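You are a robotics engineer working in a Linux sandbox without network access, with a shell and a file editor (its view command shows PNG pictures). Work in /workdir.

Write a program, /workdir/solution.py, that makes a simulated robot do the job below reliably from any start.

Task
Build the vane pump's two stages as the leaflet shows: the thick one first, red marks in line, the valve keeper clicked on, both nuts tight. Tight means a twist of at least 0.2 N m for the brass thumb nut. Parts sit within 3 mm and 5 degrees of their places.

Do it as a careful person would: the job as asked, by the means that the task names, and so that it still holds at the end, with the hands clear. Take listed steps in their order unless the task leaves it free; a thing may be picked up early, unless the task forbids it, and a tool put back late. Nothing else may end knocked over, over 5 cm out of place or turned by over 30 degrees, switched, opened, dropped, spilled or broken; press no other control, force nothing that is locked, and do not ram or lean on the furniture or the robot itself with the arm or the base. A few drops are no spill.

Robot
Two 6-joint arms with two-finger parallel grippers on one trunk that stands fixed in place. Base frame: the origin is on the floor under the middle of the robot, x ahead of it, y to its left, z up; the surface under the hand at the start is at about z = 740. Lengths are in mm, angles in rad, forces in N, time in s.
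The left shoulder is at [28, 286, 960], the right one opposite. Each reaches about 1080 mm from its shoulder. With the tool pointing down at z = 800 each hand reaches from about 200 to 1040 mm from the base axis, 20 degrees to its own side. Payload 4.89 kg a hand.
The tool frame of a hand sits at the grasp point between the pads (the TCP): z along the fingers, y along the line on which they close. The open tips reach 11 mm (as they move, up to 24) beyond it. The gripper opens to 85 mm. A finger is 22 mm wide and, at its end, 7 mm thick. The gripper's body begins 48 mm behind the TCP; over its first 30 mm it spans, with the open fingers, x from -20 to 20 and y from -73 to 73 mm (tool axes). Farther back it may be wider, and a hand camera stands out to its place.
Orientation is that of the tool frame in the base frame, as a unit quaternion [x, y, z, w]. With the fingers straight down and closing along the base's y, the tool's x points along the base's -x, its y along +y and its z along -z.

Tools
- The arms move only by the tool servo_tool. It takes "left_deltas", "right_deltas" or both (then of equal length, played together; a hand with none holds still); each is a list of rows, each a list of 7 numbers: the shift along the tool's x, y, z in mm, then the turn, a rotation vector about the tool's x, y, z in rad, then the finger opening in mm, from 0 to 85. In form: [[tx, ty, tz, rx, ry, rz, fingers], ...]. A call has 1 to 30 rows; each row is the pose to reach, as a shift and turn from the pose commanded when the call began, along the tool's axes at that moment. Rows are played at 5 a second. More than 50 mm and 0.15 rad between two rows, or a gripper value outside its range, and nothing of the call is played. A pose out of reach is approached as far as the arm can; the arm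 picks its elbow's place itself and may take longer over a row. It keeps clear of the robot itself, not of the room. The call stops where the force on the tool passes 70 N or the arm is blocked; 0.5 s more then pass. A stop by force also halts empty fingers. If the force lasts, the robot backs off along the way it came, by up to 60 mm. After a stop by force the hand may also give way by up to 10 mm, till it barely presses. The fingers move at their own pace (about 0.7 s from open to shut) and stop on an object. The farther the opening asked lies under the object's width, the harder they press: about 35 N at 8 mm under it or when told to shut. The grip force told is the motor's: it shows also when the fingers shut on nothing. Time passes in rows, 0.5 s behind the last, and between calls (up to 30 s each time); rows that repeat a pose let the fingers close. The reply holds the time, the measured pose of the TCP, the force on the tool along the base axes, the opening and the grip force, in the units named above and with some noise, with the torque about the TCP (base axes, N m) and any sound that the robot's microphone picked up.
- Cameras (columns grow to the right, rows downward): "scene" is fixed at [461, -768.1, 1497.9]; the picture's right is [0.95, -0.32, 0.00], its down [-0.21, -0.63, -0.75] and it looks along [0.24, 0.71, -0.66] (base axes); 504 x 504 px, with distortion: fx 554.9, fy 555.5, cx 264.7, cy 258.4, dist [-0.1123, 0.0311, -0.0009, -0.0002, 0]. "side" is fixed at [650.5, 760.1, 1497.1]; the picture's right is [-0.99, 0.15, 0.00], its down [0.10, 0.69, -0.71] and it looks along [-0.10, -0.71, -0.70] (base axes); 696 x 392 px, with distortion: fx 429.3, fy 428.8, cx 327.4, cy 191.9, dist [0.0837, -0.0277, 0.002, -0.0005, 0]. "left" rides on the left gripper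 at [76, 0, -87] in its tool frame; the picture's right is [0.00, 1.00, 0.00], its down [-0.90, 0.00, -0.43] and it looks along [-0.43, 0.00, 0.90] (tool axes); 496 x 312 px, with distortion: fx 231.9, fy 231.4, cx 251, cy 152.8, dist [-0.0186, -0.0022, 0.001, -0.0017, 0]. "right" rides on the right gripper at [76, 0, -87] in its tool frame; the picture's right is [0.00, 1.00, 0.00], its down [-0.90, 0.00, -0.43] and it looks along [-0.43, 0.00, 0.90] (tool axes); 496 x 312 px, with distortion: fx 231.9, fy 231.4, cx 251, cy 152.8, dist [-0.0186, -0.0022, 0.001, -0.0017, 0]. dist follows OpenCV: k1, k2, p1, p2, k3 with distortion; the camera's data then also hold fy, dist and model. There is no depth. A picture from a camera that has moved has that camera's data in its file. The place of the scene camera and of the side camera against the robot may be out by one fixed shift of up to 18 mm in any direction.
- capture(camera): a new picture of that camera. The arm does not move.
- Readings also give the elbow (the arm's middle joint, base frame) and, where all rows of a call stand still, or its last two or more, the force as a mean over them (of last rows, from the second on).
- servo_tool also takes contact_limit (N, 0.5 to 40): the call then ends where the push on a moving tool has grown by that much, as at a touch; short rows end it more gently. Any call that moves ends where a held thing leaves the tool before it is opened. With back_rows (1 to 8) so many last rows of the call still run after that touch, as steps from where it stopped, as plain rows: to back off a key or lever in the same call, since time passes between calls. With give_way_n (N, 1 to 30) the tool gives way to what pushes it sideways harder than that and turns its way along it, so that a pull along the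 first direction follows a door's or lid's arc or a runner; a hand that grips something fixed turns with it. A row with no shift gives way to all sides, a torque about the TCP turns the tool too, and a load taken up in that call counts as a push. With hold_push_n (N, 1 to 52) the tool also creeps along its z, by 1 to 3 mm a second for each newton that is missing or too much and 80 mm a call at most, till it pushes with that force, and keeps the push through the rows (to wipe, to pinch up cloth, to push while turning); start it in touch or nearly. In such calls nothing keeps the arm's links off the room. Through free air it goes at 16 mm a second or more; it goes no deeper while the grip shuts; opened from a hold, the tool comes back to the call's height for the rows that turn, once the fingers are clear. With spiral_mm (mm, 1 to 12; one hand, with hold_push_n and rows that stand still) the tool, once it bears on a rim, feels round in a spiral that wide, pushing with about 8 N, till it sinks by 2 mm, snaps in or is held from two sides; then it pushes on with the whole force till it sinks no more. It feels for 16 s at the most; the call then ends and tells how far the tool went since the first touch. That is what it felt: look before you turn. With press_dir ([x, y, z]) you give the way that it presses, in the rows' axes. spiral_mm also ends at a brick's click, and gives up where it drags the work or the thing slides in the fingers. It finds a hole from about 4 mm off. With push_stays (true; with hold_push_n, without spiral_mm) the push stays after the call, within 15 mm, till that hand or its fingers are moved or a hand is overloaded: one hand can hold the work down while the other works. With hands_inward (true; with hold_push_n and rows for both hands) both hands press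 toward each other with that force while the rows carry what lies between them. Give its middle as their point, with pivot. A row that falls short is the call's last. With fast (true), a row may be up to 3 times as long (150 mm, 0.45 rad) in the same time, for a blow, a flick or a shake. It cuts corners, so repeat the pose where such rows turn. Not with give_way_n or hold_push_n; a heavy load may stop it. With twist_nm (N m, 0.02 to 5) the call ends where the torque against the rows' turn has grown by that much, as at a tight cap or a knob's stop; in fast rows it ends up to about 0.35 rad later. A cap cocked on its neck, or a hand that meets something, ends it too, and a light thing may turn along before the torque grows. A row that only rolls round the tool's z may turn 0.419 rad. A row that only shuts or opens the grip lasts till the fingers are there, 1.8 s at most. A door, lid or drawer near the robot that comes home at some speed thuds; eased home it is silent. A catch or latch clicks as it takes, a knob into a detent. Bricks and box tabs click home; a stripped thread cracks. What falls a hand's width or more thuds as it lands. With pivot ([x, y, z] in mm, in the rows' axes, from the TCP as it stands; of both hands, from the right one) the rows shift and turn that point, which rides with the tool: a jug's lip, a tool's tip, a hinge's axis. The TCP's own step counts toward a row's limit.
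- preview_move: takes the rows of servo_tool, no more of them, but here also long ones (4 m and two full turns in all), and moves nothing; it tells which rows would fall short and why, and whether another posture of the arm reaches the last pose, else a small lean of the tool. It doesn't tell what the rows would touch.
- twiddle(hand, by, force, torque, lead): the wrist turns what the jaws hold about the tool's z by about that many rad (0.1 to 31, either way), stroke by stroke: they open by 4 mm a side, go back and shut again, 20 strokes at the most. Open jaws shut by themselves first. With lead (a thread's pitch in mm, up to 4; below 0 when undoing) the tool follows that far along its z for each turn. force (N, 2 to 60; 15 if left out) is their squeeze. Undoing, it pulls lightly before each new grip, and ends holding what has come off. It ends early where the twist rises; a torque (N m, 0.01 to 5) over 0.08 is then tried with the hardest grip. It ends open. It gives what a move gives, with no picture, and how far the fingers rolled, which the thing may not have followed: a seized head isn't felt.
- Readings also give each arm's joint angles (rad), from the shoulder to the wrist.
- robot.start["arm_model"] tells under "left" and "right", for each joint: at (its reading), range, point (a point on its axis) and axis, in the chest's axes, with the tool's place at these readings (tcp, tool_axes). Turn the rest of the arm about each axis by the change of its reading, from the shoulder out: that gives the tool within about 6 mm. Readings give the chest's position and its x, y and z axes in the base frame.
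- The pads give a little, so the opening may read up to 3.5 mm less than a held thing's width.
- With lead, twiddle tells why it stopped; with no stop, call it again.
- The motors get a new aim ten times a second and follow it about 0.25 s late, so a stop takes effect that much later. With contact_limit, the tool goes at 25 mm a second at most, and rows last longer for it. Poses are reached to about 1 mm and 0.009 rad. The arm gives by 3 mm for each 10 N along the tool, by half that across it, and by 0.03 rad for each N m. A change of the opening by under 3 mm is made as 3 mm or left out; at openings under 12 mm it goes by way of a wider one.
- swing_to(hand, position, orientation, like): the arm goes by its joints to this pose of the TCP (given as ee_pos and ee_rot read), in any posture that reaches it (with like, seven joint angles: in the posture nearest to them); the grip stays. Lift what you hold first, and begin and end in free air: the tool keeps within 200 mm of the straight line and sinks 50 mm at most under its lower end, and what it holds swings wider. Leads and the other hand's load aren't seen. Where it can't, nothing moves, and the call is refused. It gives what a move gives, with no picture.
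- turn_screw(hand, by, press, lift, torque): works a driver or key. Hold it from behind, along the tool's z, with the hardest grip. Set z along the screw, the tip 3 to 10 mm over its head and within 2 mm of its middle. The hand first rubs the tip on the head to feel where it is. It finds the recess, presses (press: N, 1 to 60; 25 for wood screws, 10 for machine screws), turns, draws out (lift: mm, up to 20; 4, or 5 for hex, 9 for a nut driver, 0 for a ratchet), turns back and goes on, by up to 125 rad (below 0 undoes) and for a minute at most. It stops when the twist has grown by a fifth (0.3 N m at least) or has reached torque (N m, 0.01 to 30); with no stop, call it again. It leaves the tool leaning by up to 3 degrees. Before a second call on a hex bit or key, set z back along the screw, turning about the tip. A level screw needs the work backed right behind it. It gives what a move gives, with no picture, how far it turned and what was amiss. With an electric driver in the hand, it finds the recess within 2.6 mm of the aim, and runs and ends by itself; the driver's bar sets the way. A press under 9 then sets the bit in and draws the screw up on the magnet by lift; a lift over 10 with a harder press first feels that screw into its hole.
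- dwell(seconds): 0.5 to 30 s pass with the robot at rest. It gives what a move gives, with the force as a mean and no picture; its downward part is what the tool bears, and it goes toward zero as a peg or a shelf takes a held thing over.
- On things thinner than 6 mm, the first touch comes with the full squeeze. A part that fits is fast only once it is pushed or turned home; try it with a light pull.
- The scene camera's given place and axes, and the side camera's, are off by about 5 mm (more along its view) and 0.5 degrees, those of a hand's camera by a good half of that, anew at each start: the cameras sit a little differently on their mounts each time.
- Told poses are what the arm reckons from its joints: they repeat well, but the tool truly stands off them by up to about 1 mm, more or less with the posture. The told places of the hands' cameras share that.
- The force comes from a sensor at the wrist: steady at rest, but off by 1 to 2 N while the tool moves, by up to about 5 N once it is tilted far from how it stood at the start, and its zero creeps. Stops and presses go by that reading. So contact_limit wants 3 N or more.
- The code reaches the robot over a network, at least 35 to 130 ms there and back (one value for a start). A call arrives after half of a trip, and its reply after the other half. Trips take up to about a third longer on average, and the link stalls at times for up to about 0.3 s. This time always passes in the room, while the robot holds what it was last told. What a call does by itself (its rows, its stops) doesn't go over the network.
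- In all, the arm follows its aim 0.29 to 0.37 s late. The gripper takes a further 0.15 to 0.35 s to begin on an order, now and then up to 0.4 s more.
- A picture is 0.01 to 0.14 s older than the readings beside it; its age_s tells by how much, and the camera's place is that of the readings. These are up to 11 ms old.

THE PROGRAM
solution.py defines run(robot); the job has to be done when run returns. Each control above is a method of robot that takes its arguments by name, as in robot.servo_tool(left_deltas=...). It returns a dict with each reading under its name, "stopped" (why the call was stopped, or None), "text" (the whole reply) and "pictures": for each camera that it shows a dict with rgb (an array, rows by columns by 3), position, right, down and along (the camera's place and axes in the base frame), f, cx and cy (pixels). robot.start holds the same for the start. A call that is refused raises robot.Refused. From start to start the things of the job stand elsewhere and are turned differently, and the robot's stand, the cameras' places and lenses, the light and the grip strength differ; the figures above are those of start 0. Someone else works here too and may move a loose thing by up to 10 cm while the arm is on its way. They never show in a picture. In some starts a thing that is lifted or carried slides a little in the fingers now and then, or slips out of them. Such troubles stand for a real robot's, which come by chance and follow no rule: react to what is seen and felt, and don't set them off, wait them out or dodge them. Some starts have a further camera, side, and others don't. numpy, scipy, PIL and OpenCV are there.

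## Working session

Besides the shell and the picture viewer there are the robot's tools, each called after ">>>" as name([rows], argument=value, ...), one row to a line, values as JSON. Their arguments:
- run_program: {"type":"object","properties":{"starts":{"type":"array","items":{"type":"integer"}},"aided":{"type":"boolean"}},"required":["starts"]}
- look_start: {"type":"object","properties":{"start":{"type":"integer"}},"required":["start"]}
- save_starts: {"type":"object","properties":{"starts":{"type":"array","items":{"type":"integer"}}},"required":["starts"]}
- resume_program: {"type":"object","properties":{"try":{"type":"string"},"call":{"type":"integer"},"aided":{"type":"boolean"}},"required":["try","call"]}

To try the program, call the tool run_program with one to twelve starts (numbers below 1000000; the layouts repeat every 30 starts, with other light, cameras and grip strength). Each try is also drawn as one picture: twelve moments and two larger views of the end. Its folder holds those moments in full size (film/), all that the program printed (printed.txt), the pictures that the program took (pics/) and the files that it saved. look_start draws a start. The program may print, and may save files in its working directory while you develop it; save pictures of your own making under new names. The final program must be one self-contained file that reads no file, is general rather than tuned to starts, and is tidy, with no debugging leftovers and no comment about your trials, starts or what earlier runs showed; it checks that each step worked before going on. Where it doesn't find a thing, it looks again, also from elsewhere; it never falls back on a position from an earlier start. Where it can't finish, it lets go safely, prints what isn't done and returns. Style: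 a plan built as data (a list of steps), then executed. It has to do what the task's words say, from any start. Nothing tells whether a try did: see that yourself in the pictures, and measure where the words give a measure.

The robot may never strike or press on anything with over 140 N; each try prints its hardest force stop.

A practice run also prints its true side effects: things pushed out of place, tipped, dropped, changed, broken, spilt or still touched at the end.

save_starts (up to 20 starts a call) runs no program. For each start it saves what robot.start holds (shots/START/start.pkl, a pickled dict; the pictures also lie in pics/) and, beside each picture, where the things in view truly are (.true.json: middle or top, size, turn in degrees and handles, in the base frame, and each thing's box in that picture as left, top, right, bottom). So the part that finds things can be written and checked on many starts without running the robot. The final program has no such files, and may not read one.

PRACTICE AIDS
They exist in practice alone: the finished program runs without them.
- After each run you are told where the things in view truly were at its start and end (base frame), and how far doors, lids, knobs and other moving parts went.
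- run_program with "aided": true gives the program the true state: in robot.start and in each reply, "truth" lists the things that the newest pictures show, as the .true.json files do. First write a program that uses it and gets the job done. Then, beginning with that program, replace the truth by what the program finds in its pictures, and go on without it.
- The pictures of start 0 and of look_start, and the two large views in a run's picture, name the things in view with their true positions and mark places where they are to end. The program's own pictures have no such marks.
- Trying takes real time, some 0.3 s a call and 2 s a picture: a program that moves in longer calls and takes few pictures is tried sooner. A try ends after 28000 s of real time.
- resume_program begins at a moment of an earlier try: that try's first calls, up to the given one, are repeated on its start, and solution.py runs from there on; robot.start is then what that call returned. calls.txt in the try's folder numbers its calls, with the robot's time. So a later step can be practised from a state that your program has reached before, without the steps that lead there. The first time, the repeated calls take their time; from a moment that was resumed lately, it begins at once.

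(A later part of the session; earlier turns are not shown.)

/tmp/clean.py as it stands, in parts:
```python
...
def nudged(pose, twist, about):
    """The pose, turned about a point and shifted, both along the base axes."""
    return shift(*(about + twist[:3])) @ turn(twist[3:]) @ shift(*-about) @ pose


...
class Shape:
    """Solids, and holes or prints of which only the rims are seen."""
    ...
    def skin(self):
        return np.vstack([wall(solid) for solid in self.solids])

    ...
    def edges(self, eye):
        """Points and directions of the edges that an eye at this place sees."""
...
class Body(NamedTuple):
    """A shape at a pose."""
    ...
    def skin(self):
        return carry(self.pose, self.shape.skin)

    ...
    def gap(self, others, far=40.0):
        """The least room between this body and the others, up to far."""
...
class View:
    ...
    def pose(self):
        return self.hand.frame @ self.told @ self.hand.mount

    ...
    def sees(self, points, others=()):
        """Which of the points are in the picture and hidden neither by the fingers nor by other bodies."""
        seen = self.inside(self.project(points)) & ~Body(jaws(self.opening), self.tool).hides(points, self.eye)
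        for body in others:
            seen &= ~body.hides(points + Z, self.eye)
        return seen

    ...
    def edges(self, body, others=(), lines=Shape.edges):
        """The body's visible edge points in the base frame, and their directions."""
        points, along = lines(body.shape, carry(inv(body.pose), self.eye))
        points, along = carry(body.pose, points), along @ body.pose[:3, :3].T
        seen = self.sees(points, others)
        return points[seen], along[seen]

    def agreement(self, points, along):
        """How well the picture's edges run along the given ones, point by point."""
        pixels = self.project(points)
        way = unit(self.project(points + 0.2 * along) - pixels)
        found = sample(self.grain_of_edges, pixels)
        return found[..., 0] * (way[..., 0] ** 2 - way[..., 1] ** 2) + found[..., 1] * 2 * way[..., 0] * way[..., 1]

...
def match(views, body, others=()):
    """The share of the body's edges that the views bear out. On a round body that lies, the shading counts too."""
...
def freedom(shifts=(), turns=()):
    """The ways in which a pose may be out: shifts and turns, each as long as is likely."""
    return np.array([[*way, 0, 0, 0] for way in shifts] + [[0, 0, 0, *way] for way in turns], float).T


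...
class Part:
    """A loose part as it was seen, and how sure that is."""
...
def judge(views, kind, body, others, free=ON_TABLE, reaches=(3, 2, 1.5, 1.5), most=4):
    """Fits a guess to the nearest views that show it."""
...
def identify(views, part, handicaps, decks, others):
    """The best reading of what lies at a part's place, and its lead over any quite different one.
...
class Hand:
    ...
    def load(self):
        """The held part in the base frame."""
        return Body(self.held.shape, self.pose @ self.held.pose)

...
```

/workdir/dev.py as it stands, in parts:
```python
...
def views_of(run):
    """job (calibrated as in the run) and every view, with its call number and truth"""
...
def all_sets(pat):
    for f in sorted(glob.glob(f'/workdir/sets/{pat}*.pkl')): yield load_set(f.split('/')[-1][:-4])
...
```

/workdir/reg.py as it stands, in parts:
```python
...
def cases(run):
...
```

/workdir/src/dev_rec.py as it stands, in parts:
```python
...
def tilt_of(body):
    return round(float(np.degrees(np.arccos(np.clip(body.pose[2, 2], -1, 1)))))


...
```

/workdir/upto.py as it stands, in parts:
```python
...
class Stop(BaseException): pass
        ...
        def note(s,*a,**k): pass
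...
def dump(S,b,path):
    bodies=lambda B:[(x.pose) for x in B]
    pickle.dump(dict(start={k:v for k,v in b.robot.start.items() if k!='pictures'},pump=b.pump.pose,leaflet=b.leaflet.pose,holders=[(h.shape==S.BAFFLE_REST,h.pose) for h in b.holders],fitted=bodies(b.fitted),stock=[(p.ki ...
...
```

```bash
cd /workdir && cat /tmp/bash_jobs.1000/6dc7c8f83c28/stdout /tmp/bash_jobs.1000/6dc7c8f83c28/stderr; cat > t62.py <<'EOF'
import pickle, numpy as np, solution as S, reg, sys
R=pickle.load(open('reg0.pkl','rb')); K={k.name:k for k in S.KINDS}; out=[]
for run in sorted({r['run'] for r in R}):
    by={r['n']:r for r in R if r['run']==run}
    for job,c,part in reg.cases(run):
        r=by[c['n']]
        if r['merit']<0.25: continue
        k=K[r['name']]; b=S.Body(k.shape,r['pose']); V=c['views'][:r['views']]; F=job.fixtures
        V=[v for v in V if v.sees(b.face,F).mean()>0.6]
        E=[v.edges(b,F) for v in V]; ag=np.concatenate([v.agreement(*e) for v,e in zip(V,E)]); al=np.vstack([e[1] for e in E])
        par=abs(al@b.pose[:3,2])>0.9
        st=np.concatenate([v.agreement(*v.edges(b,F,S.Shape.stripes)) for v in V]) if k.shape.round and abs(b.pose[2,2])<0.5 else np.zeros(1)
        r.update(rim=ag[~par].mean(),flank=ag[par].mean() if par.any() else 0,stripe=st.mean(),nv=len(V),counts=(int((~par).sum()),int(par.sum()),len(st)),gap=b.gap(F,10),low=b.skin[:,2].min()-740); out.append(r)
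pickle.dump(out,open('reg0b.pkl','wb'))
EOF
time python3 t62.py 2>&1 | tail -3; python3 - <<'EOF'
import pickle
R=pickle.load(open('/workdir/reg0b.pkl','rb'))
for r in sorted(R,key=lambda r:(r['verdict'][0],r['name'],r['merit'])):
    if r['verdict'][0]!='true' or (r['merit']<0.5 and r['stripe']): print(r['verdict'],r['run'],r['n'],r['name'],'tilt',r['tilt'],'m %.2f rim %.2f flank %.2f stripe %.2f gap %.1f low %.0f'%tuple(r[k] for k in('merit','rim','flank','stripe','gap','low')),r['nv'])
EOF
```

```text
true 124 [ 0  0  0  4 12 14 13 81]
wrong 9 [4 0 0 1 0 2 0 2]
ghost 184 [49  4  2  6 12 17  9 85]

real	16m49.306s
user	30m24.773s
sys	0m2.184s
('ghost', None) 021_start20 451 exhaust valve tilt 0 m 0.43 rim 0.46 flank -0.00 stripe 0.00 gap 0.3 low 10 3
('ghost', None) 021_start21 437 exhaust valve tilt 0 m 0.61 rim 0.64 flank 0.11 stripe 0.00 gap 10.0 low 0 3
('ghost', None) 021_start20 399 exhaust valve tilt 0 m 0.62 rim 0.65 flank 0.16 stripe 0.00 gap 10.0 low 0 3
('ghost', None) 021_start21 375 exhaust valve tilt 0 m 0.64 rim 0.68 flank -0.04 stripe 0.00 gap 10.0 low 0 3
('ghost', None) 021_start17 1270 inlet strainer tilt 82 m 0.42 rim 0.42 flank 0.41 stripe 0.30 gap 0.4 low 0 3
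('ghost', None) 021_start20 1197 inlet strainer tilt 82 m 0.42 rim 0.41 flank 0.47 stripe 0.27 gap 10.0 low -0 3
('ghost', None) 021_start17 1290 inlet strainer tilt 82 m 0.50 rim 0.49 flank 0.54 stripe 0.24 gap 10.0 low 0 3
('ghost', None) 021_start20 1160 inlet strainer tilt 82 m 0.55 rim 0.54 flank 0.57 stripe 0.27 gap 10.0 low -0 3
('ghost', None) 021_start20 1143 inlet strainer tilt 82 m 0.55 rim 0.55 flank 0.57 stripe 0.29 gap 10.0 low -1 3
('ghost', None) 021_start20 1091 inlet strainer tilt 0 m 0.65 rim 0.69 flank 0.45 stripe 0.00 gap 10.0 low 0 3
('ghost', None) 021_start17 1208 inlet strainer tilt 0 m 0.75 rim 0.78 flank 0.48 stripe 0.00 gap 10.0 low 0 3
('ghost', None) 021_start17 1311 inlet strainer tilt 0 m 0.75 rim 0.79 flank 0.46 stripe 0.00 gap 10.0 low 0 3
('ghost', None) 021_start20 1219 inlet strainer tilt 0 m 0.77 rim 0.80 flank 0.47 stripe 0.00 gap 10.0 low -0 3
('ghost', None) 021_start21 1100 inlet strainer tilt 0 m 0.77 rim 0.80 flank 0.54 stripe 0.00 gap 10.0 low 1 3
('ghost', None) 021_start21 1038 inlet strainer tilt 0 m 0.77 rim 0.81 flank 0.47 stripe 0.00 gap 10.0 low 1 3
('ghost', None) 051_start107 927 long vane tilt 0 m 0.64 rim 0.63 flank 0.67 stripe 0.00 gap 10.0 low -0 3
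('ghost', None) 051_start100 668 short vane tilt 0 m 0.56 rim 0.58 flank 0.52 stripe 0.00 gap 10.0 low 0 3
('ghost', None) 021_start20 238 short vane tilt 0 m 0.63 rim 0.62 flank 0.64 stripe 0.00 gap 10.0 low 0 3
('ghost', None) 023_start3 468 short vane tilt 0 m 0.65 rim 0.64 flank 0.68 stripe 0.00 gap 10.0 low 0 3
('ghost', None) 021_start18 755 spacer sleeve tilt 0 m 0.31 rim 0.31 flank 0.31 stripe 0.00 gap 10.0 low 0 3
('ghost', None) 021_start18 764 spacer sleeve tilt 0 m 0.33 rim 0.32 flank 0.35 stripe 0.00 gap 10.0 low 0 3
('ghost', None) 021_start21 689 spacer sleeve tilt 90 m 0.38 rim 0.31 flank 0.43 stripe 0.43 gap 10.0 low 0 3
('ghost', None) 021_start20 688 spacer sleeve tilt 90 m 0.38 rim 0.38 flank 0.40 stripe 0.36 gap 10.0 low -0 3
('ghost', None) 051_start106 796 spacer sleeve tilt 72 m 0.41 rim 0.43 flank 0.32 stripe 0.06 gap 10.0 low -10 3
('ghost', None) 051_start106 784 spacer sleeve tilt 72 m 0.43 rim 0.46 flank 0.32 stripe 0.08 gap 10.0 low -10 3
('ghost', None) 051_start106 769 spacer sleeve tilt 72 m 0.43 rim 0.45 flank 0.38 stripe 0.05 gap 10.0 low -10 3
('ghost', None) 021_start20 616 spacer sleeve tilt 0 m 0.55 rim 0.58 flank 0.43 stripe 0.00 gap 0.1 low 10 3
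('ghost', None) 021_start21 567 spacer sleeve tilt 0 m 0.58 rim 0.63 flank 0.38 stripe 0.00 gap 10.0 low 0 3
('ghost', None) 021_start20 560 spacer sleeve tilt 0 m 0.61 rim 0.67 flank 0.42 stripe 0.00 gap 10.0 low 0 3
('ghost', None) 021_start21 719 spacer sleeve tilt 0 m 0.62 rim 0.67 flank 0.45 stripe 0.00 gap 10.0 low 0 3
('ghost', None) 021_start17 872 spacer sleeve tilt 0 m 0.63 rim 0.66 flank 0.52 stripe 0.00 gap 10.0 low -0 3
('ghost', None) 021_start20 636 spacer sleeve tilt 0 m 0.64 rim 0.70 flank 0.41 stripe 0.00 gap 10.0 low 0 3
('ghost', None) 021_start21 628 spacer sleeve tilt 0 m 0.64 rim 0.69 flank 0.44 stripe 0.00 gap 10.0 low -0 3
('ghost', None) 021_start17 744 spacer sleeve tilt 0 m 0.64 rim 0.68 flank 0.48 stripe 0.00 gap 10.0 low -0 3
('ghost', None) 021_start21 781 spacer sleeve tilt 0 m 0.67 rim 0.73 flank 0.45 stripe 0.00 gap 0.3 low 10 3
('ghost', None) 051_start104 1550 spacer sleeve tilt 0 m 0.72 rim 0.78 flank 0.41 stripe 0.00 gap 10.0 low 0 3
('ghost', None) 051_start102 337 thick rotor tilt 88 m 0.27 rim 0.31 flank 0.00 stripe 0.04 gap 10.0 low -1 3
('ghost', None) 051_start102 351 thick rotor tilt 87 m 0.27 rim 0.32 flank 0.01 stripe 0.01 gap 10.0 low 5 3
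('ghost', None) 023_start2 238 thick rotor tilt 87 m 0.29 rim 0.30 flank 0.21 stripe -0.02 gap 10.0 low 4 3
('ghost', None) 051_start102 288 thick rotor tilt 90 m 0.32 rim 0.41 flank -0.03 stripe -0.05 gap -9.1 low -0 3
('ghost', None) 051_start102 364 thick rotor tilt 90 m 0.32 rim 0.40 flank -0.01 stripe -0.02 gap 10.0 low -0 3
('ghost', None) 051_start102 223 thick rotor tilt 90 m 0.36 rim 0.45 flank -0.01 stripe -0.03 gap -0.0 low 10 3
('ghost', None) 023_start2 294 thick rotor tilt 71 m 0.37 rim 0.43 flank -0.03 stripe -0.00 gap 10.0 low -26 3
('ghost', None) 051_start107 298 thick rotor tilt 90 m 0.37 rim 0.45 flank -0.08 stripe -0.10 gap 10.0 low -0 3
('ghost', None) 023_start2 318 thick rotor tilt 72 m 0.43 rim 0.49 flank -0.06 stripe -0.04 gap 10.0 low -10 3
('ghost', None) 023_start2 354 thick rotor tilt 72 m 0.43 rim 0.50 flank -0.05 stripe -0.04 gap 10.0 low -10 3
('ghost', None) 023_start2 306 thick rotor tilt 72 m 0.44 rim 0.51 flank -0.08 stripe -0.04 gap 10.0 low -10 3
('ghost', None) 051_start102 181 thick rotor tilt 88 m 0.45 rim 0.57 flank -0.13 stripe -0.14 gap -5.9 low 3 2
('ghost', None) 023_start2 232 thick rotor tilt 72 m 0.46 rim 0.53 flank -0.07 stripe -0.03 gap 10.0 low -25 3
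('ghost', None) 051_start107 192 thick rotor tilt 90 m 0.47 rim 0.57 flank -0.14 stripe -0.06 gap -10.0 low -0 2
('ghost', None) 051_start105 378 thin rotor tilt 76 m 0.26 rim 0.30 flank -0.12 stripe -0.10 gap 10.0 low -7 3
('ghost', None) 023_start2 225 thin rotor tilt 94 m 0.32 rim 0.48 flank -0.11 stripe -0.09 gap 0.1 low 4 2
('ghost', None) 051_start107 310 thin rotor tilt 87 m 0.35 rim 0.39 flank -0.09 stripe -0.02 gap 10.0 low -16 3
('ghost', None) 023_start29 404 thin rotor tilt 90 m 0.36 rim 0.49 flank -0.19 stripe -0.13 gap -4.7 low -0 3
('ghost', None) 051_start102 235 thin rotor tilt 90 m 0.40 rim 0.37 flank -0.13 stripe -0.07 gap 0.2 low -0 2
('ghost', None) 051_start107 1239 thin rotor tilt 90 m 0.41 rim 0.43 flank -0.24 stripe -0.14 gap -8.8 low -0 3
('ghost', None) 051_start102 169 thin rotor tilt 90 m 0.41 rim 0.50 flank -0.13 stripe -0.06 gap -0.4 low -0 2
('ghost', None) 051_start107 288 thin rotor tilt 90 m 0.42 rim 0.52 flank -0.14 stripe -0.08 gap -0.7 low -0 3
('ghost', None) 051_start107 214 thin rotor tilt 90 m 0.43 rim 0.52 flank -0.13 stripe -0.06 gap -0.2 low 10 3
('ghost', None) 051_start107 225 thin rotor tilt 90 m 0.47 rim 0.59 flank -0.17 stripe -0.09 gap -1.3 low -0 3
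('ghost', None) 051_start104 785 thin rotor tilt 90 m 0.47 rim 0.74 flank -0.17 stripe -0.08 gap -4.7 low -0 3
('ghost', None) 051_start107 204 thin rotor tilt 90 m 0.47 rim 0.58 flank -0.18 stripe -0.10 gap -1.1 low -0 2
('ghost', None) 051_start107 236 thin rotor tilt 90 m 0.48 rim 0.59 flank -0.12 stripe -0.07 gap -1.0 low -0 3
('ghost', None) 051_start102 330 thin rotor tilt 90 m 0.52 rim 0.49 flank -0.09 stripe -0.11 gap 0.2 low -0 2
('ghost', None) 051_start102 246 thin rotor tilt 90 m 0.55 rim 0.64 flank -0.12 stripe -0.02 gap -0.9 low -0 1
('ghost', None) 051_start107 182 thin rotor tilt 90 m 0.56 rim 0.65 flank -0.15 stripe -0.12 gap -0.6 low -0 2
('ghost', None) 051_start104 773 thin rotor tilt 88 m 0.74 rim 0.86 flank -0.18 stripe -0.14 gap -3.5 low 0 3
('ghost', None) 021_start17 1060 thumb nut tilt 90 m 0.37 rim 0.32 flank 0.60 stripe 0.40 gap 2.7 low 1 3
('ghost', None) 021_start17 1040 thumb nut tilt 90 m 0.37 rim 0.33 flank 0.64 stripe 0.35 gap 2.2 low 0 3
('ghost', None) 023_start3 945 thumb nut tilt 90 m 0.38 rim 0.36 flank 0.49 stripe 0.32 gap 10.0 low 0 3
('ghost', None) 021_start17 1157 thumb nut tilt 90 m 0.39 rim 0.36 flank 0.54 stripe 0.40 gap 10.0 low 0 3
('ghost', None) 021_start20 906 thumb nut tilt 90 m 0.40 rim 0.39 flank 0.48 stripe 0.37 gap 10.0 low -0 3
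('ghost', None) 021_start22 1041 thumb nut tilt 90 m 0.43 rim 0.41 flank 0.58 stripe 0.36 gap 10.0 low 0 3
('ghost', None) 021_start21 919 thumb nut tilt 90 m 0.44 rim 0.42 flank 0.55 stripe 0.32 gap 10.0 low -0 3
('ghost', None) 021_start22 963 thumb nut tilt 90 m 0.44 rim 0.42 flank 0.59 stripe 0.37 gap 10.0 low 0 3
('ghost', None) 021_start21 885 thumb nut tilt 90 m 0.50 rim 0.51 flank 0.45 stripe 0.29 gap 10.0 low 0 3
('ghost', None) 021_start17 974 thumb nut tilt 38 m 0.57 rim 0.56 flank 0.61 stripe 0.00 gap 0.3 low 10 3
('ghost', None) 051_start107 1785 thumb nut tilt 59 m 0.57 rim 0.55 flank 0.73 stripe 0.00 gap 0.9 low 0 3
('ghost', None) 021_start17 1126 thumb nut tilt 180 m 0.59 rim 0.62 flank 0.36 stripe 0.00 gap 10.0 low 1 7
('ghost', None) 021_start20 875 thumb nut tilt 180 m 0.60 rim 0.62 flank 0.39 stripe 0.00 gap 10.0 low 1 7
('ghost', None) 051_start107 1822 thumb nut tilt 38 m 0.61 rim 0.59 flank 0.74 stripe 0.00 gap 10.0 low 1 7
('ghost', None) 051_start107 1839 thumb nut tilt 38 m 0.69 rim 0.67 flank 0.85 stripe 0.00 gap 10.0 low 0 3
('ghost', None) 021_start22 890 thumb nut tilt 0 m 0.70 rim 0.72 flank 0.48 stripe 0.00 gap 0.9 low -0 3
('ghost', None) 051_start101 953 thumb nut tilt 0 m 0.73 rim 0.76 flank 0.49 stripe 0.00 gap 10.0 low 1 3
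('ghost', None) 021_start18 919 thumb nut tilt 0 m 0.75 rim 0.77 flank 0.49 stripe 0.00 gap 10.0 low 1 3
('ghost', None) 021_start18 866 thumb nut tilt 0 m 0.75 rim 0.77 flank 0.51 stripe 0.00 gap 10.0 low 1 3
('ghost', None) 021_start18 939 thumb nut tilt 0 m 0.76 rim 0.78 flank 0.54 stripe 0.00 gap 10.0 low 1 3
('ghost', None) 051_start102 1235 thumb nut tilt 0 m 0.76 rim 0.78 flank 0.60 stripe 0.00 gap 10.0 low 1 3
('ghost', None) 051_start102 1291 thumb nut tilt 0 m 0.76 rim 0.77 flank 0.67 stripe 0.00 gap 10.0 low 1 3
('ghost', None) 021_start18 992 thumb nut tilt 0 m 0.77 rim 0.78 flank 0.61 stripe 0.00 gap 10.0 low 0 3
('ghost', None) 051_start102 1271 thumb nut tilt 0 m 0.77 rim 0.78 flank 0.62 stripe 0.00 gap 10.0 low 1 3
('ghost', None) 051_start106 1036 thumb nut tilt 0 m 0.77 rim 0.79 flank 0.58 stripe 0.00 gap 10.0 low 0 3
('ghost', None) 021_start21 1018 thumb nut tilt 0 m 0.77 rim 0.79 flank 0.68 stripe 0.00 gap 5.2 low 0 3
('ghost', None) 051_start106 1000 thumb nut tilt 0 m 0.78 rim 0.80 flank 0.56 stripe 0.00 gap 10.0 low 0 3
('ghost', None) 051_start100 1010 thumb nut tilt 0 m 0.78 rim 0.81 flank 0.44 stripe 0.00 gap 10.0 low 0 3
('ghost', None) 021_start20 1019 thumb nut tilt 0 m 0.78 rim 0.79 flank 0.64 stripe 0.00 gap 10.0 low 0 3
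('ghost', None) 051_start101 917 thumb nut tilt 0 m 0.78 rim 0.80 flank 0.57 stripe 0.00 gap 10.0 low 1 3
('ghost', None) 023_start25 1097 thumb nut tilt 0 m 0.78 rim 0.80 flank 0.63 stripe 0.00 gap 10.0 low 1 3
('ghost', None) 021_start20 827 thumb nut tilt 0 m 0.78 rim 0.80 flank 0.63 stripe 0.00 gap 10.0 low 0 3
('ghost', None) 021_start20 937 thumb nut tilt 0 m 0.78 rim 0.80 flank 0.61 stripe 0.00 gap 10.0 low 0 3
('ghost', None) 051_start100 1046 thumb nut tilt 0 m 0.78 rim 0.80 flank 0.66 stripe 0.00 gap 10.0 low 0 3
('ghost', None) 051_start100 942 thumb nut tilt 0 m 0.78 rim 0.80 flank 0.57 stripe 0.00 gap 10.0 low 0 3
('ghost', None) 023_start2 1238 thumb nut tilt 0 m 0.79 rim 0.81 flank 0.64 stripe 0.00 gap 10.0 low 1 3
('ghost', None) 021_start20 1071 thumb nut tilt 0 m 0.79 rim 0.80 flank 0.64 stripe 0.00 gap 10.0 low 0 3
('ghost', None) 021_start21 801 thumb nut tilt 0 m 0.79 rim 0.81 flank 0.61 stripe 0.00 gap 10.0 low 0 3
('ghost', None) 023_start3 807 thumb nut tilt 0 m 0.80 rim 0.82 flank 0.57 stripe 0.00 gap 10.0 low 1 3
('ghost', None) 023_start3 891 thumb nut tilt 0 m 0.80 rim 0.82 flank 0.61 stripe 0.00 gap 10.0 low 0 3
('ghost', None) 021_start22 838 thumb nut tilt 0 m 0.80 rim 0.82 flank 0.60 stripe 0.00 gap 10.0 low -0 3
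('ghost', None) 021_start21 952 thumb nut tilt 0 m 0.80 rim 0.81 flank 0.69 stripe 0.00 gap 10.0 low 0 3
('ghost', None) 023_start3 823 thumb nut tilt 0 m 0.81 rim 0.82 flank 0.65 stripe 0.00 gap 10.0 low 0 3
('ghost', None) 021_start21 864 thumb nut tilt 0 m 0.81 rim 0.83 flank 0.54 stripe 0.00 gap 10.0 low -0 3
('ghost', None) 023_start2 1139 thumb nut tilt 0 m 0.81 rim 0.83 flank 0.58 stripe 0.00 gap 10.0 low 1 3
('ghost', None) 023_start25 1133 thumb nut tilt 0 m 0.81 rim 0.82 flank 0.69 stripe 0.00 gap 10.0 low 1 3
('ghost', None) 021_start17 892 thumb nut tilt 0 m 0.81 rim 0.82 flank 0.65 stripe 0.00 gap 10.0 low 1 3
('ghost', None) 023_start1 843 thumb nut tilt 0 m 0.81 rim 0.82 flank 0.69 stripe 0.00 gap 10.0 low 0 3
('ghost', None) 021_start22 910 thumb nut tilt 0 m 0.81 rim 0.83 flank 0.62 stripe 0.00 gap 10.0 low 0 3
('ghost', None) 021_start17 954 thumb nut tilt 0 m 0.81 rim 0.83 flank 0.63 stripe 0.00 gap 10.0 low 0 3
('ghost', None) 023_start3 970 thumb nut tilt 0 m 0.82 rim 0.83 flank 0.65 stripe 0.00 gap 10.0 low 1 3
('ghost', None) 023_start2 1202 thumb nut tilt 0 m 0.82 rim 0.83 flank 0.67 stripe 0.00 gap 10.0 low 1 3
('ghost', None) 021_start20 775 thumb nut tilt 0 m 0.82 rim 0.84 flank 0.59 stripe 0.00 gap 10.0 low 1 3
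('ghost', None) 023_start29 722 thumb nut tilt 0 m 0.82 rim 0.84 flank 0.65 stripe 0.00 gap 10.0 low 1 3
('ghost', None) 023_start1 805 thumb nut tilt 0 m 0.82 rim 0.84 flank 0.66 stripe 0.00 gap 10.0 low 0 3
('ghost', None) 023_start29 758 thumb nut tilt 0 m 0.82 rim 0.84 flank 0.67 stripe 0.00 gap 10.0 low 0 3
('ghost', None) 021_start17 1188 thumb nut tilt 0 m 0.82 rim 0.85 flank 0.55 stripe 0.00 gap 10.0 low 0 3
('ghost', None) 051_start107 1805 thumb nut tilt 0 m 0.83 rim 0.84 flank 0.63 stripe 0.00 gap 10.0 low 0 3
('ghost', None) 051_start107 1669 thumb nut tilt 0 m 0.83 rim 0.85 flank 0.57 stripe 0.00 gap 10.0 low 0 3
('ghost', None) 051_start107 1748 thumb nut tilt 0 m 0.83 rim 0.85 flank 0.61 stripe 0.00 gap 10.0 low 0 3
('ghost', None) 051_start104 1718 thumb nut tilt 0 m 0.83 rim 0.85 flank 0.63 stripe 0.00 gap 10.0 low 0 3
('ghost', None) 051_start104 1681 thumb nut tilt 0 m 0.84 rim 0.85 flank 0.73 stripe 0.00 gap 10.0 low 0 3
('ghost', None) 021_start20 530 valve keeper tilt 90 m 0.46 rim 0.42 flank 0.69 stripe 0.29 gap 10.0 low 1 7
('ghost', None) 021_start21 538 valve keeper tilt 90 m 0.47 rim 0.44 flank 0.71 stripe 0.40 gap 0.8 low 11 7
('ghost', None) 021_start20 478 valve keeper tilt 0 m 0.73 rim 0.74 flank 0.66 stripe 0.00 gap 10.0 low 0 3
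('ghost', None) 021_start21 466 valve keeper tilt 0 m 0.74 rim 0.74 flank 0.75 stripe 0.00 gap 10.0 low 0 3
('true', 111) 021_start18 402 exhaust valve tilt 111 m 0.37 rim 0.36 flank 0.46 stripe 0.24 gap 10.0 low 0 3
('true', 111) 021_start18 382 exhaust valve tilt 111 m 0.41 rim 0.37 flank 0.68 stripe 0.15 gap -0.0 low 28 3
('true', 111) 021_start22 420 exhaust valve tilt 111 m 0.43 rim 0.41 flank 0.58 stripe 0.23 gap 10.0 low 0 3
('true', 111) 021_start15 448 exhaust valve tilt 111 m 0.47 rim 0.46 flank 0.59 stripe 0.22 gap 10.0 low 0 3
('true', 111) 021_start17 463 exhaust valve tilt 111 m 0.49 rim 0.49 flank 0.53 stripe 0.20 gap 10.0 low 0 3
('true', 111) 021_start22 441 exhaust valve tilt 111 m 0.50 rim 0.48 flank 0.68 stripe 0.14 gap 10.0 low 0 3
('true', 82) 051_start101 1063 inlet strainer tilt 82 m 0.40 rim 0.37 flank 0.50 stripe 0.30 gap 4.7 low -0 3
('true', 82) 051_start101 1082 inlet strainer tilt 82 m 0.41 rim 0.37 flank 0.56 stripe 0.21 gap 10.0 low 0 3
('true', 82) 051_start106 1090 inlet strainer tilt 82 m 0.44 rim 0.42 flank 0.50 stripe 0.20 gap 10.0 low -0 3
('true', 83) 023_start1 937 inlet strainer tilt 82 m 0.44 rim 0.41 flank 0.58 stripe 0.32 gap 0.0 low 10 3
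('true', 82) 051_start106 1072 inlet strainer tilt 82 m 0.45 rim 0.45 flank 0.45 stripe 0.28 gap 0.9 low 0 3
('true', 83) 021_start22 1116 inlet strainer tilt 82 m 0.49 rim 0.49 flank 0.51 stripe 0.20 gap 10.0 low 1 3
('true', 83) 023_start1 958 inlet strainer tilt 82 m 0.50 rim 0.48 flank 0.57 stripe 0.26 gap 10.0 low 0 3
('true', 90) 021_start17 809 spacer sleeve tilt 90 m 0.32 rim 0.23 flank 0.41 stripe 0.41 gap 10.0 low -0 3
('true', 90) 021_start17 840 spacer sleeve tilt 90 m 0.33 rim 0.27 flank 0.38 stripe 0.38 gap 10.0 low -0 3
('true', 90) 021_start22 740 spacer sleeve tilt 90 m 0.33 rim 0.26 flank 0.49 stripe 0.38 gap 10.0 low -0 3
('true', 90) 051_start106 850 spacer sleeve tilt 90 m 0.34 rim 0.25 flank 0.32 stripe 0.43 gap 0.3 low 10 3
('true', 90) 021_start18 639 spacer sleeve tilt 90 m 0.36 rim 0.30 flank 0.53 stripe 0.37 gap 10.0 low 0 3
('true', 90) 051_start104 1398 spacer sleeve tilt 90 m 0.37 rim 0.24 flank 0.51 stripe 0.50 gap 10.0 low -0 3
('true', 90) 051_start104 1529 spacer sleeve tilt 90 m 0.38 rim 0.26 flank 0.39 stripe 0.50 gap 10.0 low -0 3
('true', 90) 023_start25 1000 spacer sleeve tilt 90 m 0.38 rim 0.30 flank 0.56 stripe 0.40 gap 9.4 low 0 3
('true', 90) 051_start104 1523 spacer sleeve tilt 90 m 0.38 rim 0.24 flank 0.44 stripe 0.52 gap 10.0 low 0 3
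('true', 90) 051_start104 1507 spacer sleeve tilt 90 m 0.40 rim 0.27 flank 0.48 stripe 0.50 gap 10.0 low 0 3
('true', 90) 023_start25 1021 spacer sleeve tilt 90 m 0.41 rim 0.37 flank 0.55 stripe 0.38 gap 10.0 low 0 3
('true', 90) 021_start17 720 spacer sleeve tilt 90 m 0.41 rim 0.30 flank 0.53 stripe 0.48 gap 0.6 low 0 3
('true', 90) 051_start106 869 spacer sleeve tilt 90 m 0.43 rim 0.34 flank 0.56 stripe 0.49 gap 10.0 low 0 3
('true', 90) 023_start2 1001 spacer sleeve tilt 90 m 0.45 rim 0.41 flank 0.57 stripe 0.42 gap 10.0 low 0 3
('true', 90) 051_start104 252 thick rotor tilt 90 m 0.36 rim 0.31 flank 0.34 stripe 0.44 gap 10.0 low 0 3
('true', 90) 051_start104 271 thick rotor tilt 90 m 0.42 rim 0.40 flank 0.52 stripe 0.36 gap 10.0 low 0 3
('true', 90) 051_start107 373 thick rotor tilt 90 m 0.43 rim 0.38 flank 0.80 stripe 0.26 gap 10.0 low 1 3
('true', 90) 051_start107 392 thick rotor tilt 90 m 0.43 rim 0.42 flank 0.51 stripe 0.38 gap 10.0 low 1 3
('true', 90) 021_start22 138 thin rotor tilt 90 m 0.36 rim 0.34 flank 0.58 stripe 0.19 gap 10.0 low 0 3
('true', 90) 051_start105 685 valve keeper tilt 90 m 0.37 rim 0.33 flank 0.62 stripe 0.23 gap 1.1 low 95 7
('true', 90) 051_start105 743 valve keeper tilt 90 m 0.48 rim 0.45 flank 0.65 stripe 0.28 gap 10.0 low 1 7
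('true', 90) 051_start105 714 valve keeper tilt 90 m 0.49 rim 0.46 flank 0.69 stripe 0.30 gap 10.0 low 1 7
('wrong', 145) 051_start105 564 end plate tilt 34 m 0.54 rim 0.58 flank 0.15 stripe 0.00 gap 2.3 low -0 3
('wrong', 111) 051_start107 1372 exhaust valve tilt 180 m 0.31 rim 0.31 flank 0.00 stripe 0.00 gap 10.0 low -0 3
('wrong', 90) 051_start107 553 short vane tilt 90 m 0.43 rim 0.30 flank 0.80 stripe 0.00 gap 10.0 low 0 3
('wrong', 90) 051_start107 573 short vane tilt 89 m 0.43 rim 0.30 flank 0.81 stripe 0.00 gap 10.0 low 1 3
('wrong', 28) 051_start100 431 short vane tilt 29 m 0.56 rim 0.51 flank 0.69 stripe 0.00 gap 0.8 low 15 3
real	0m56.865s
user	0m55.527s
sys	0m1.394s
```

```bash
cd /workdir && cat > t63.py <<'EOF'
import sys, glob, numpy as np, solution as S
from dev import *
K={k.name:k for k in S.KINDS}
for d in sorted(glob.glob('runs/051_*')+glob.glob('runs/023_*')+glob.glob('runs/021_*')):
    run=d.split('/')[1]; job,V=views_of(run); out=[]
    for v in V:
        if v.note and v.note['label']=='hover':
            k=K[v.note['name']]; b=S.Body(k.shape,v.note['pose'])
            if k.shape.round and abs(b.pose[2,2])<0.5:
                s=S.judge([v],k,b,[job.pump],S.freedom((3*S.X,3*S.Y)),(5,3,2,1.5,1.5))
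                st=v.agreement(*v.edges(s.body,[job.pump],S.Shape.stripes))
                out.append(f"{k.name.split()[-1]} {s.merit:.2f}/{st.sum()/max(12,len(st)):.2f}({len(st)})")
    print(run,'; '.join(out),flush=True)
EOF
python3 t63.py 2>&1 | cut -c1-420
```

```text
021_start15 valve 0.74/-0.08(9); valve 0.56/0.18(9)
021_start17 valve 0.59/0.11(9); sleeve 0.51/0.52(45); sleeve 0.41/0.51(45); sleeve 0.38/0.28(45); nut 0.35/0.27(35); nut 0.31/0.36(35); nut 0.70/0.24(32); strainer 0.44/0.28(62); strainer 0.59/-0.13(60)
021_start18 valve 0.41/0.01(9); valve 0.49/0.04(9); sleeve 0.45/0.32(40)
021_start20 nut 0.69/0.16(33); strainer 0.61/0.06(62); strainer 0.64/-0.03(60); strainer 0.57/0.12(64); strainer 0.62/-0.10(62)
021_start21 sleeve 0.46/0.31(40); nut 0.54/0.23(33); nut 0.67/0.43(32)
021_start22 rotor 0.53/0.08(33); valve 0.73/-0.02(9); valve 0.57/0.25(9); sleeve 0.27/0.19(45); strainer 0.44/-0.06(60)
023_start1 strainer 0.52/0.33(66); strainer 0.59/-0.09(62)
023_start15 
023_start2 rotor 0.12/-0.00(60); rotor 0.01/-0.01(65); rotor 0.00/-0.00(65); rotor 0.10/-0.01(55); rotor 0.13/0.01(60); sleeve 0.36/0.36(40)
023_start25 sleeve 0.59/0.46(45); sleeve 0.36/0.29(45)
023_start29 
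023_start3 nut 0.73/0.26(33)
051_start100 
051_start101 strainer 0.35/0.15(64); strainer 0.57/0.01(60)
051_start102 rotor -0.00/-0.25(70); rotor 0.10/-0.26(75); rotor -0.08/-0.20(50); rotor -0.06/-0.29(55); rotor -0.04/-0.46(55); rotor 0.05/-0.01(70); rotor 0.25/-0.02(70)
051_start103 
051_start104 rotor 0.61/0.53(60); rotor 0.33/0.10(55); rotor 0.00/-0.02(37); rotor 0.49/-0.13(42); keeper 0.68/0.12(18); sleeve 0.46/0.47(45); sleeve 0.46/0.41(40); sleeve 0.50/0.35(40); strainer 0.67/-0.06(60)
051_start105 keeper 0.47/0.21(18); keeper 0.49/0.07(18); keeper 0.41/0.17(18); keeper 0.43/0.13(18); keeper 0.50/0.07(18); keeper 0.39/0.12(18); keeper 0.48/0.02(18); keeper 0.38/0.17(18); keeper 0.48/0.11(18); keeper 0.38/0.14(18); keeper 0.45/-0.00(18); keeper 0.49/0.11(18); keeper 0.49/0.01(18); keeper 0.41/0.15(18); keeper 0.44/0.10(18); keeper 0.39/0.12(18); keeper 0.49/0.09(18); keeper 0.48/0.10(18); keeper 0.3
051_start106 sleeve 0.54/-0.15(45); sleeve 0.15/-0.15(45); sleeve 0.61/-0.17(45); sleeve 0.37/0.00(45); sleeve 0.28/0.06(45); sleeve 0.54/0.44(45); sleeve 0.50/0.40(40); strainer 0.48/0.19(64); strainer 0.68/-0.06(60)
051_start107 rotor 0.04/-0.21(70); rotor 0.12/-0.23(70); rotor 0.03/-0.28(55); rotor 0.14/-0.35(70); rotor 0.10/-0.35(70); rotor 0.01/-0.20(70); rotor 0.08/-0.08(70); rotor 0.02/-0.19(70); rotor 0.54/0.28(60); rotor 0.52/0.18(55); valve 0.37/0.31(9); valve 0.53/0.19(9)
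```

```bash
cd /workdir && cat > t64.py <<'EOF'
import sys, glob, numpy as np, solution as S
from dev import *
K={k.name:k for k in S.KINDS}
def fl(V,b,F):
    E=[v.edges(b,F) for v in V]; ag=np.concatenate([v.agreement(*e) for v,e in zip(V,E)]); al=np.vstack([e[1] for e in E]); par=abs(al@b.pose[:3,2])>0.9
    return ag[par].mean() if par.any() else 9, par.sum()
for d in sorted(glob.glob('runs/051_*')+glob.glob('runs/023_*')+glob.glob('runs/021_*')):
    run=d.split('/')[1]
    if run=='051_start105': continue
    job,V=views_of(run); out=[]
    for v in V:
        if v.note and v.note['label']=='hover':
            k=K[v.note['name']]; b=S.Body(k.shape,v.note['pose'])
            if k.shape.round and abs(b.pose[2,2])<0.5:
                s=S.judge([v],k,b,[job.pump],S.freedom((3*S.X,3*S.Y)),(5,3,2,1.5,1.5))
                out.append(f"{k.name.split()[-1]} {s.merit:.2f}/%.2f(%d)"%fl([v],s.body,[job.pump]))
    print(run,'; '.join(out),flush=True)
EOF
python3 t64.py 2>&1 | cut -c1-330
```

```text
021_start15 valve 0.74/9.00(0); valve 0.56/0.47(12)
021_start17 valve 0.59/0.51(12); sleeve 0.51/0.69(16); sleeve 0.41/0.40(16); sleeve 0.38/0.27(16); nut 0.35/0.38(16); nut 0.31/0.38(16); nut 0.70/0.86(10); strainer 0.44/0.43(24); strainer 0.59/0.43(16)
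021_start18 valve 0.41/0.28(12); valve 0.49/0.49(12); sleeve 0.45/0.36(16)
021_start20 nut 0.69/0.84(10); strainer 0.61/0.49(18); strainer 0.64/0.52(16); strainer 0.57/0.57(24); strainer 0.62/0.63(14)
021_start21 sleeve 0.46/0.31(16); nut 0.54/0.45(16); nut 0.67/0.93(10)
021_start22 rotor 0.53/0.52(12); valve 0.73/9.00(0); valve 0.57/0.55(12); sleeve 0.27/0.49(16); strainer 0.44/0.21(16)
023_start1 strainer 0.52/0.74(24); strainer 0.59/0.38(16)
023_start15 
023_start2 rotor 0.12/0.18(16); rotor 0.01/0.02(16); rotor 0.00/0.05(16); rotor 0.10/0.10(16); rotor 0.13/0.24(16); sleeve 0.36/0.30(16)
023_start25 sleeve 0.59/0.78(16); sleeve 0.36/0.31(16)
023_start29 
023_start3 nut 0.73/0.90(10)
051_start100 
051_start101 strainer 0.35/0.56(24); strainer 0.57/0.46(18)
051_start102 rotor -0.00/-0.31(16); rotor 0.10/-0.26(16); rotor -0.08/-0.39(16); rotor -0.06/-0.42(16); rotor -0.04/-0.32(16); rotor 0.05/-0.11(16); rotor 0.25/0.00(16)
051_start103 
051_start104 rotor 0.61/0.70(16); rotor 0.33/0.80(16); rotor 0.00/-0.07(8); rotor 0.49/-0.24(8); keeper 0.68/0.82(10); sleeve 0.46/0.66(16); sleeve 0.46/0.34(16); sleeve 0.50/0.37(16); strainer 0.67/0.53(16)
051_start106 sleeve 0.54/0.21(16); sleeve 0.15/0.34(16); sleeve 0.61/0.17(16); sleeve 0.37/0.31(16); sleeve 0.28/0.41(16); sleeve 0.54/0.65(16); sleeve 0.50/0.47(16); strainer 0.48/0.71(24); strainer 0.68/0.60(16)
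051_start107 rotor 0.04/-0.18(16); rotor 0.12/-0.17(16); rotor 0.03/-0.20(16); rotor 0.14/-0.29(16); rotor 0.10/-0.43(16); rotor 0.01/-0.17(16); rotor 0.08/0.22(16); rotor 0.02/-0.15(16); rotor 0.54/0.85(16); rotor 0.52/0.69(16); valve 0.37/0.37(12); valve 0.53/0.57(12)
```

```bash
cd /workdir && cat > t65.py <<'EOF'
import sys, glob, numpy as np, solution as S
from dev import *
k=S.END_PLATE; PIN=S.Shape(k.shape.solids[1:])
for D in all_sets('0'):
    job=D['job']
    for c in D['cases']:
        if c['label']=='inspect' and c['name']=='end plate':
            part=S.Part(k,S.Body(k.shape,c['pose']),0.3); V=c['views'][:3]
            seen,lead=S.identify(V,part,{k:0},job.decks,job.fixtures)
            if seen.merit<0.27: continue
            b=seen.body; tw=S.Body(k.shape,S.nudged(b.pose,np.r_[0,0,0,np.pi*b.pose[:3,1]],b.middle))
            up,dn=(b,tw) if b.pose[2,2]>0 else (tw,b)
            T=[t['tilt'] for t in c['truth'] if 'end plate' in t['name']]
            print(c['run'],c['n'],'true',T[:1],'seen',S.tilt_of(b),'m %.2f'%seen.merit,'up %.2f dn %.2f pin %.2f'%(S.match(V,up),S.match(V,dn),S.match(V,S.Body(PIN,up.pose))),flush=True)
EOF
python3 t65.py 2>&1 | cut -c1-330
```

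```text
023_start1 527 true [0] seen 0 m 0.73 up 0.73 dn 0.84 pin 0.25
023_start2 823 true [0] seen 0 m 0.73 up 0.73 dn 0.83 pin 0.28
023_start25 771 true [0] seen 0 m 0.72 up 0.72 dn 0.82 pin 0.24
023_start25 821 true [0] seen 0 m 0.70 up 0.70 dn 0.80 pin 0.16
023_start29 552 true [0] seen 0 m 0.75 up 0.75 dn 0.84 pin 0.32
023_start3 499 true [0] seen 0 m 0.73 up 0.73 dn 0.82 pin 0.32
023_start3 563 true [8] seen 8 m 0.68 up 0.68 dn 0.76 pin 0.31
023_start3 584 true [0] seen 0 m 0.75 up 0.75 dn 0.82 pin 0.31
051_start100 705 true [0] seen 0 m 0.74 up 0.74 dn 0.81 pin 0.38
051_start101 621 true [0] seen 0 m 0.75 up 0.75 dn 0.84 pin 0.36
051_start101 690 true [0] seen 0 m 0.76 up 0.76 dn 0.85 pin 0.37
051_start102 853 true [0] seen 0 m 0.73 up 0.73 dn 0.82 pin 0.34
051_start102 911 true [6] seen 6 m 0.69 up 0.69 dn 0.77 pin 0.31
051_start102 928 true [0] seen 0 m 0.74 up 0.74 dn 0.80 pin 0.42
051_start102 934 true [0] seen 0 m 0.72 up 0.72 dn 0.78 pin 0.39
051_start104 1034 true [0] seen 0 m 0.77 up 0.77 dn 0.86 pin 0.36
051_start104 1103 true [0] seen 0 m 0.75 up 0.75 dn 0.83 pin 0.36
051_start105 495 true [0] seen 0 m 0.75 up 0.75 dn 0.83 pin 0.36
051_start105 564 true [145] seen 34 m 0.58 up 0.58 dn 0.70 pin -0.00
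051_start106 450 true [0] seen 0 m 0.73 up 0.73 dn 0.82 pin 0.32
051_start106 509 true [0] seen 0 m 0.75 up 0.75 dn 0.83 pin 0.32
051_start107 1325 true [0] seen 0 m 0.74 up 0.74 dn 0.82 pin 0.36
```

```bash
cd /workdir; ls; wc -l src/*; cat mk.sh final.sh
```

```text
audit.sh
cal.py
calib.pkl
dev.py
f.py
film.py
final.sh
fl.sh
hist.py
lib.py
log.txt
m1.py
m2.py
m3.py
m4.py
mk.sh
mkd.sh
mkr.sh
mkset.py
mksq.sh
mot.py
o1.txt
o2.txt
old
pics
reg.py
reg0.pkl
reg0b.pkl
replay.py
rt.py
runs
scene3.pkl
sets
shots
sm.sh
solution.py
sq.sh
src
st.py
st62.pkl
start0
t1.py
t10.py
t11.py
t12.py
t13.py
t14.py
t15.py
t16.py
t17.py
t18.py
t19.py
t2.py
t20.py
t21.py
t22.py
t23.py
t24.py
t25.py
t26.py
t27.py
t28.py
t29.py
t3.py
t30.py
t31.py
t32.py
t33.py
t34.py
t35.py
t36.py
t37.py
t38.py
t39.py
t4.py
t40.py
t41.py
t42.py
t43.py
t44.py
t45.py
t46.py
t47.py
t48.py
t49.py
t5.py
t50.py
t51.py
t52.py
t53.py
t54.py
t55.py
t56.py
t57.py
t58.py
t59.py
t6.py
t60.py
t61.py
t62.py
t63.py
t64.py
t65.py
t7.py
t8.py
t9.py
tidy1.py
upto.py
v
   328 src/10_geom.py
   200 src/20_view.py
   106 src/30_parts.py
   230 src/35_search.py
   115 src/40_hand.py
    56 src/50_plan.py
   785 src/60_job.py
    74 src/dev_drill.py
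    97 src/dev_rec.py
    30 src/dev_resume.py
     4 src/x_cal.py
    19 src/x_drag.py
    18 src/x_drop.py
    49 src/x_drop2.py
    48 src/x_drop3.py
    47 src/x_drop4.py
    51 src/x_drop5.py
    15 src/x_edge.py
   122 src/x_exp1.py
    28 src/x_rock.py
    24 src/x_run.py
    35 src/x_sq.py
    38 src/x_sq2.py
    27 src/x_sq3.py
    33 src/x_sq4.py
  2579 total
cat src/10_geom.py src/20_view.py src/30_parts.py src/35_search.py src/40_hand.py src/50_plan.py src/60_job.py src/dev_rec.py > solution.py
# the program without its logging
cat src/10_geom.py src/20_view.py src/30_parts.py src/35_search.py src/40_hand.py src/50_plan.py src/60_job.py | grep -v -E '^\s*(log|self\.robot\.note)\(' > ${1:-solution.py}
```

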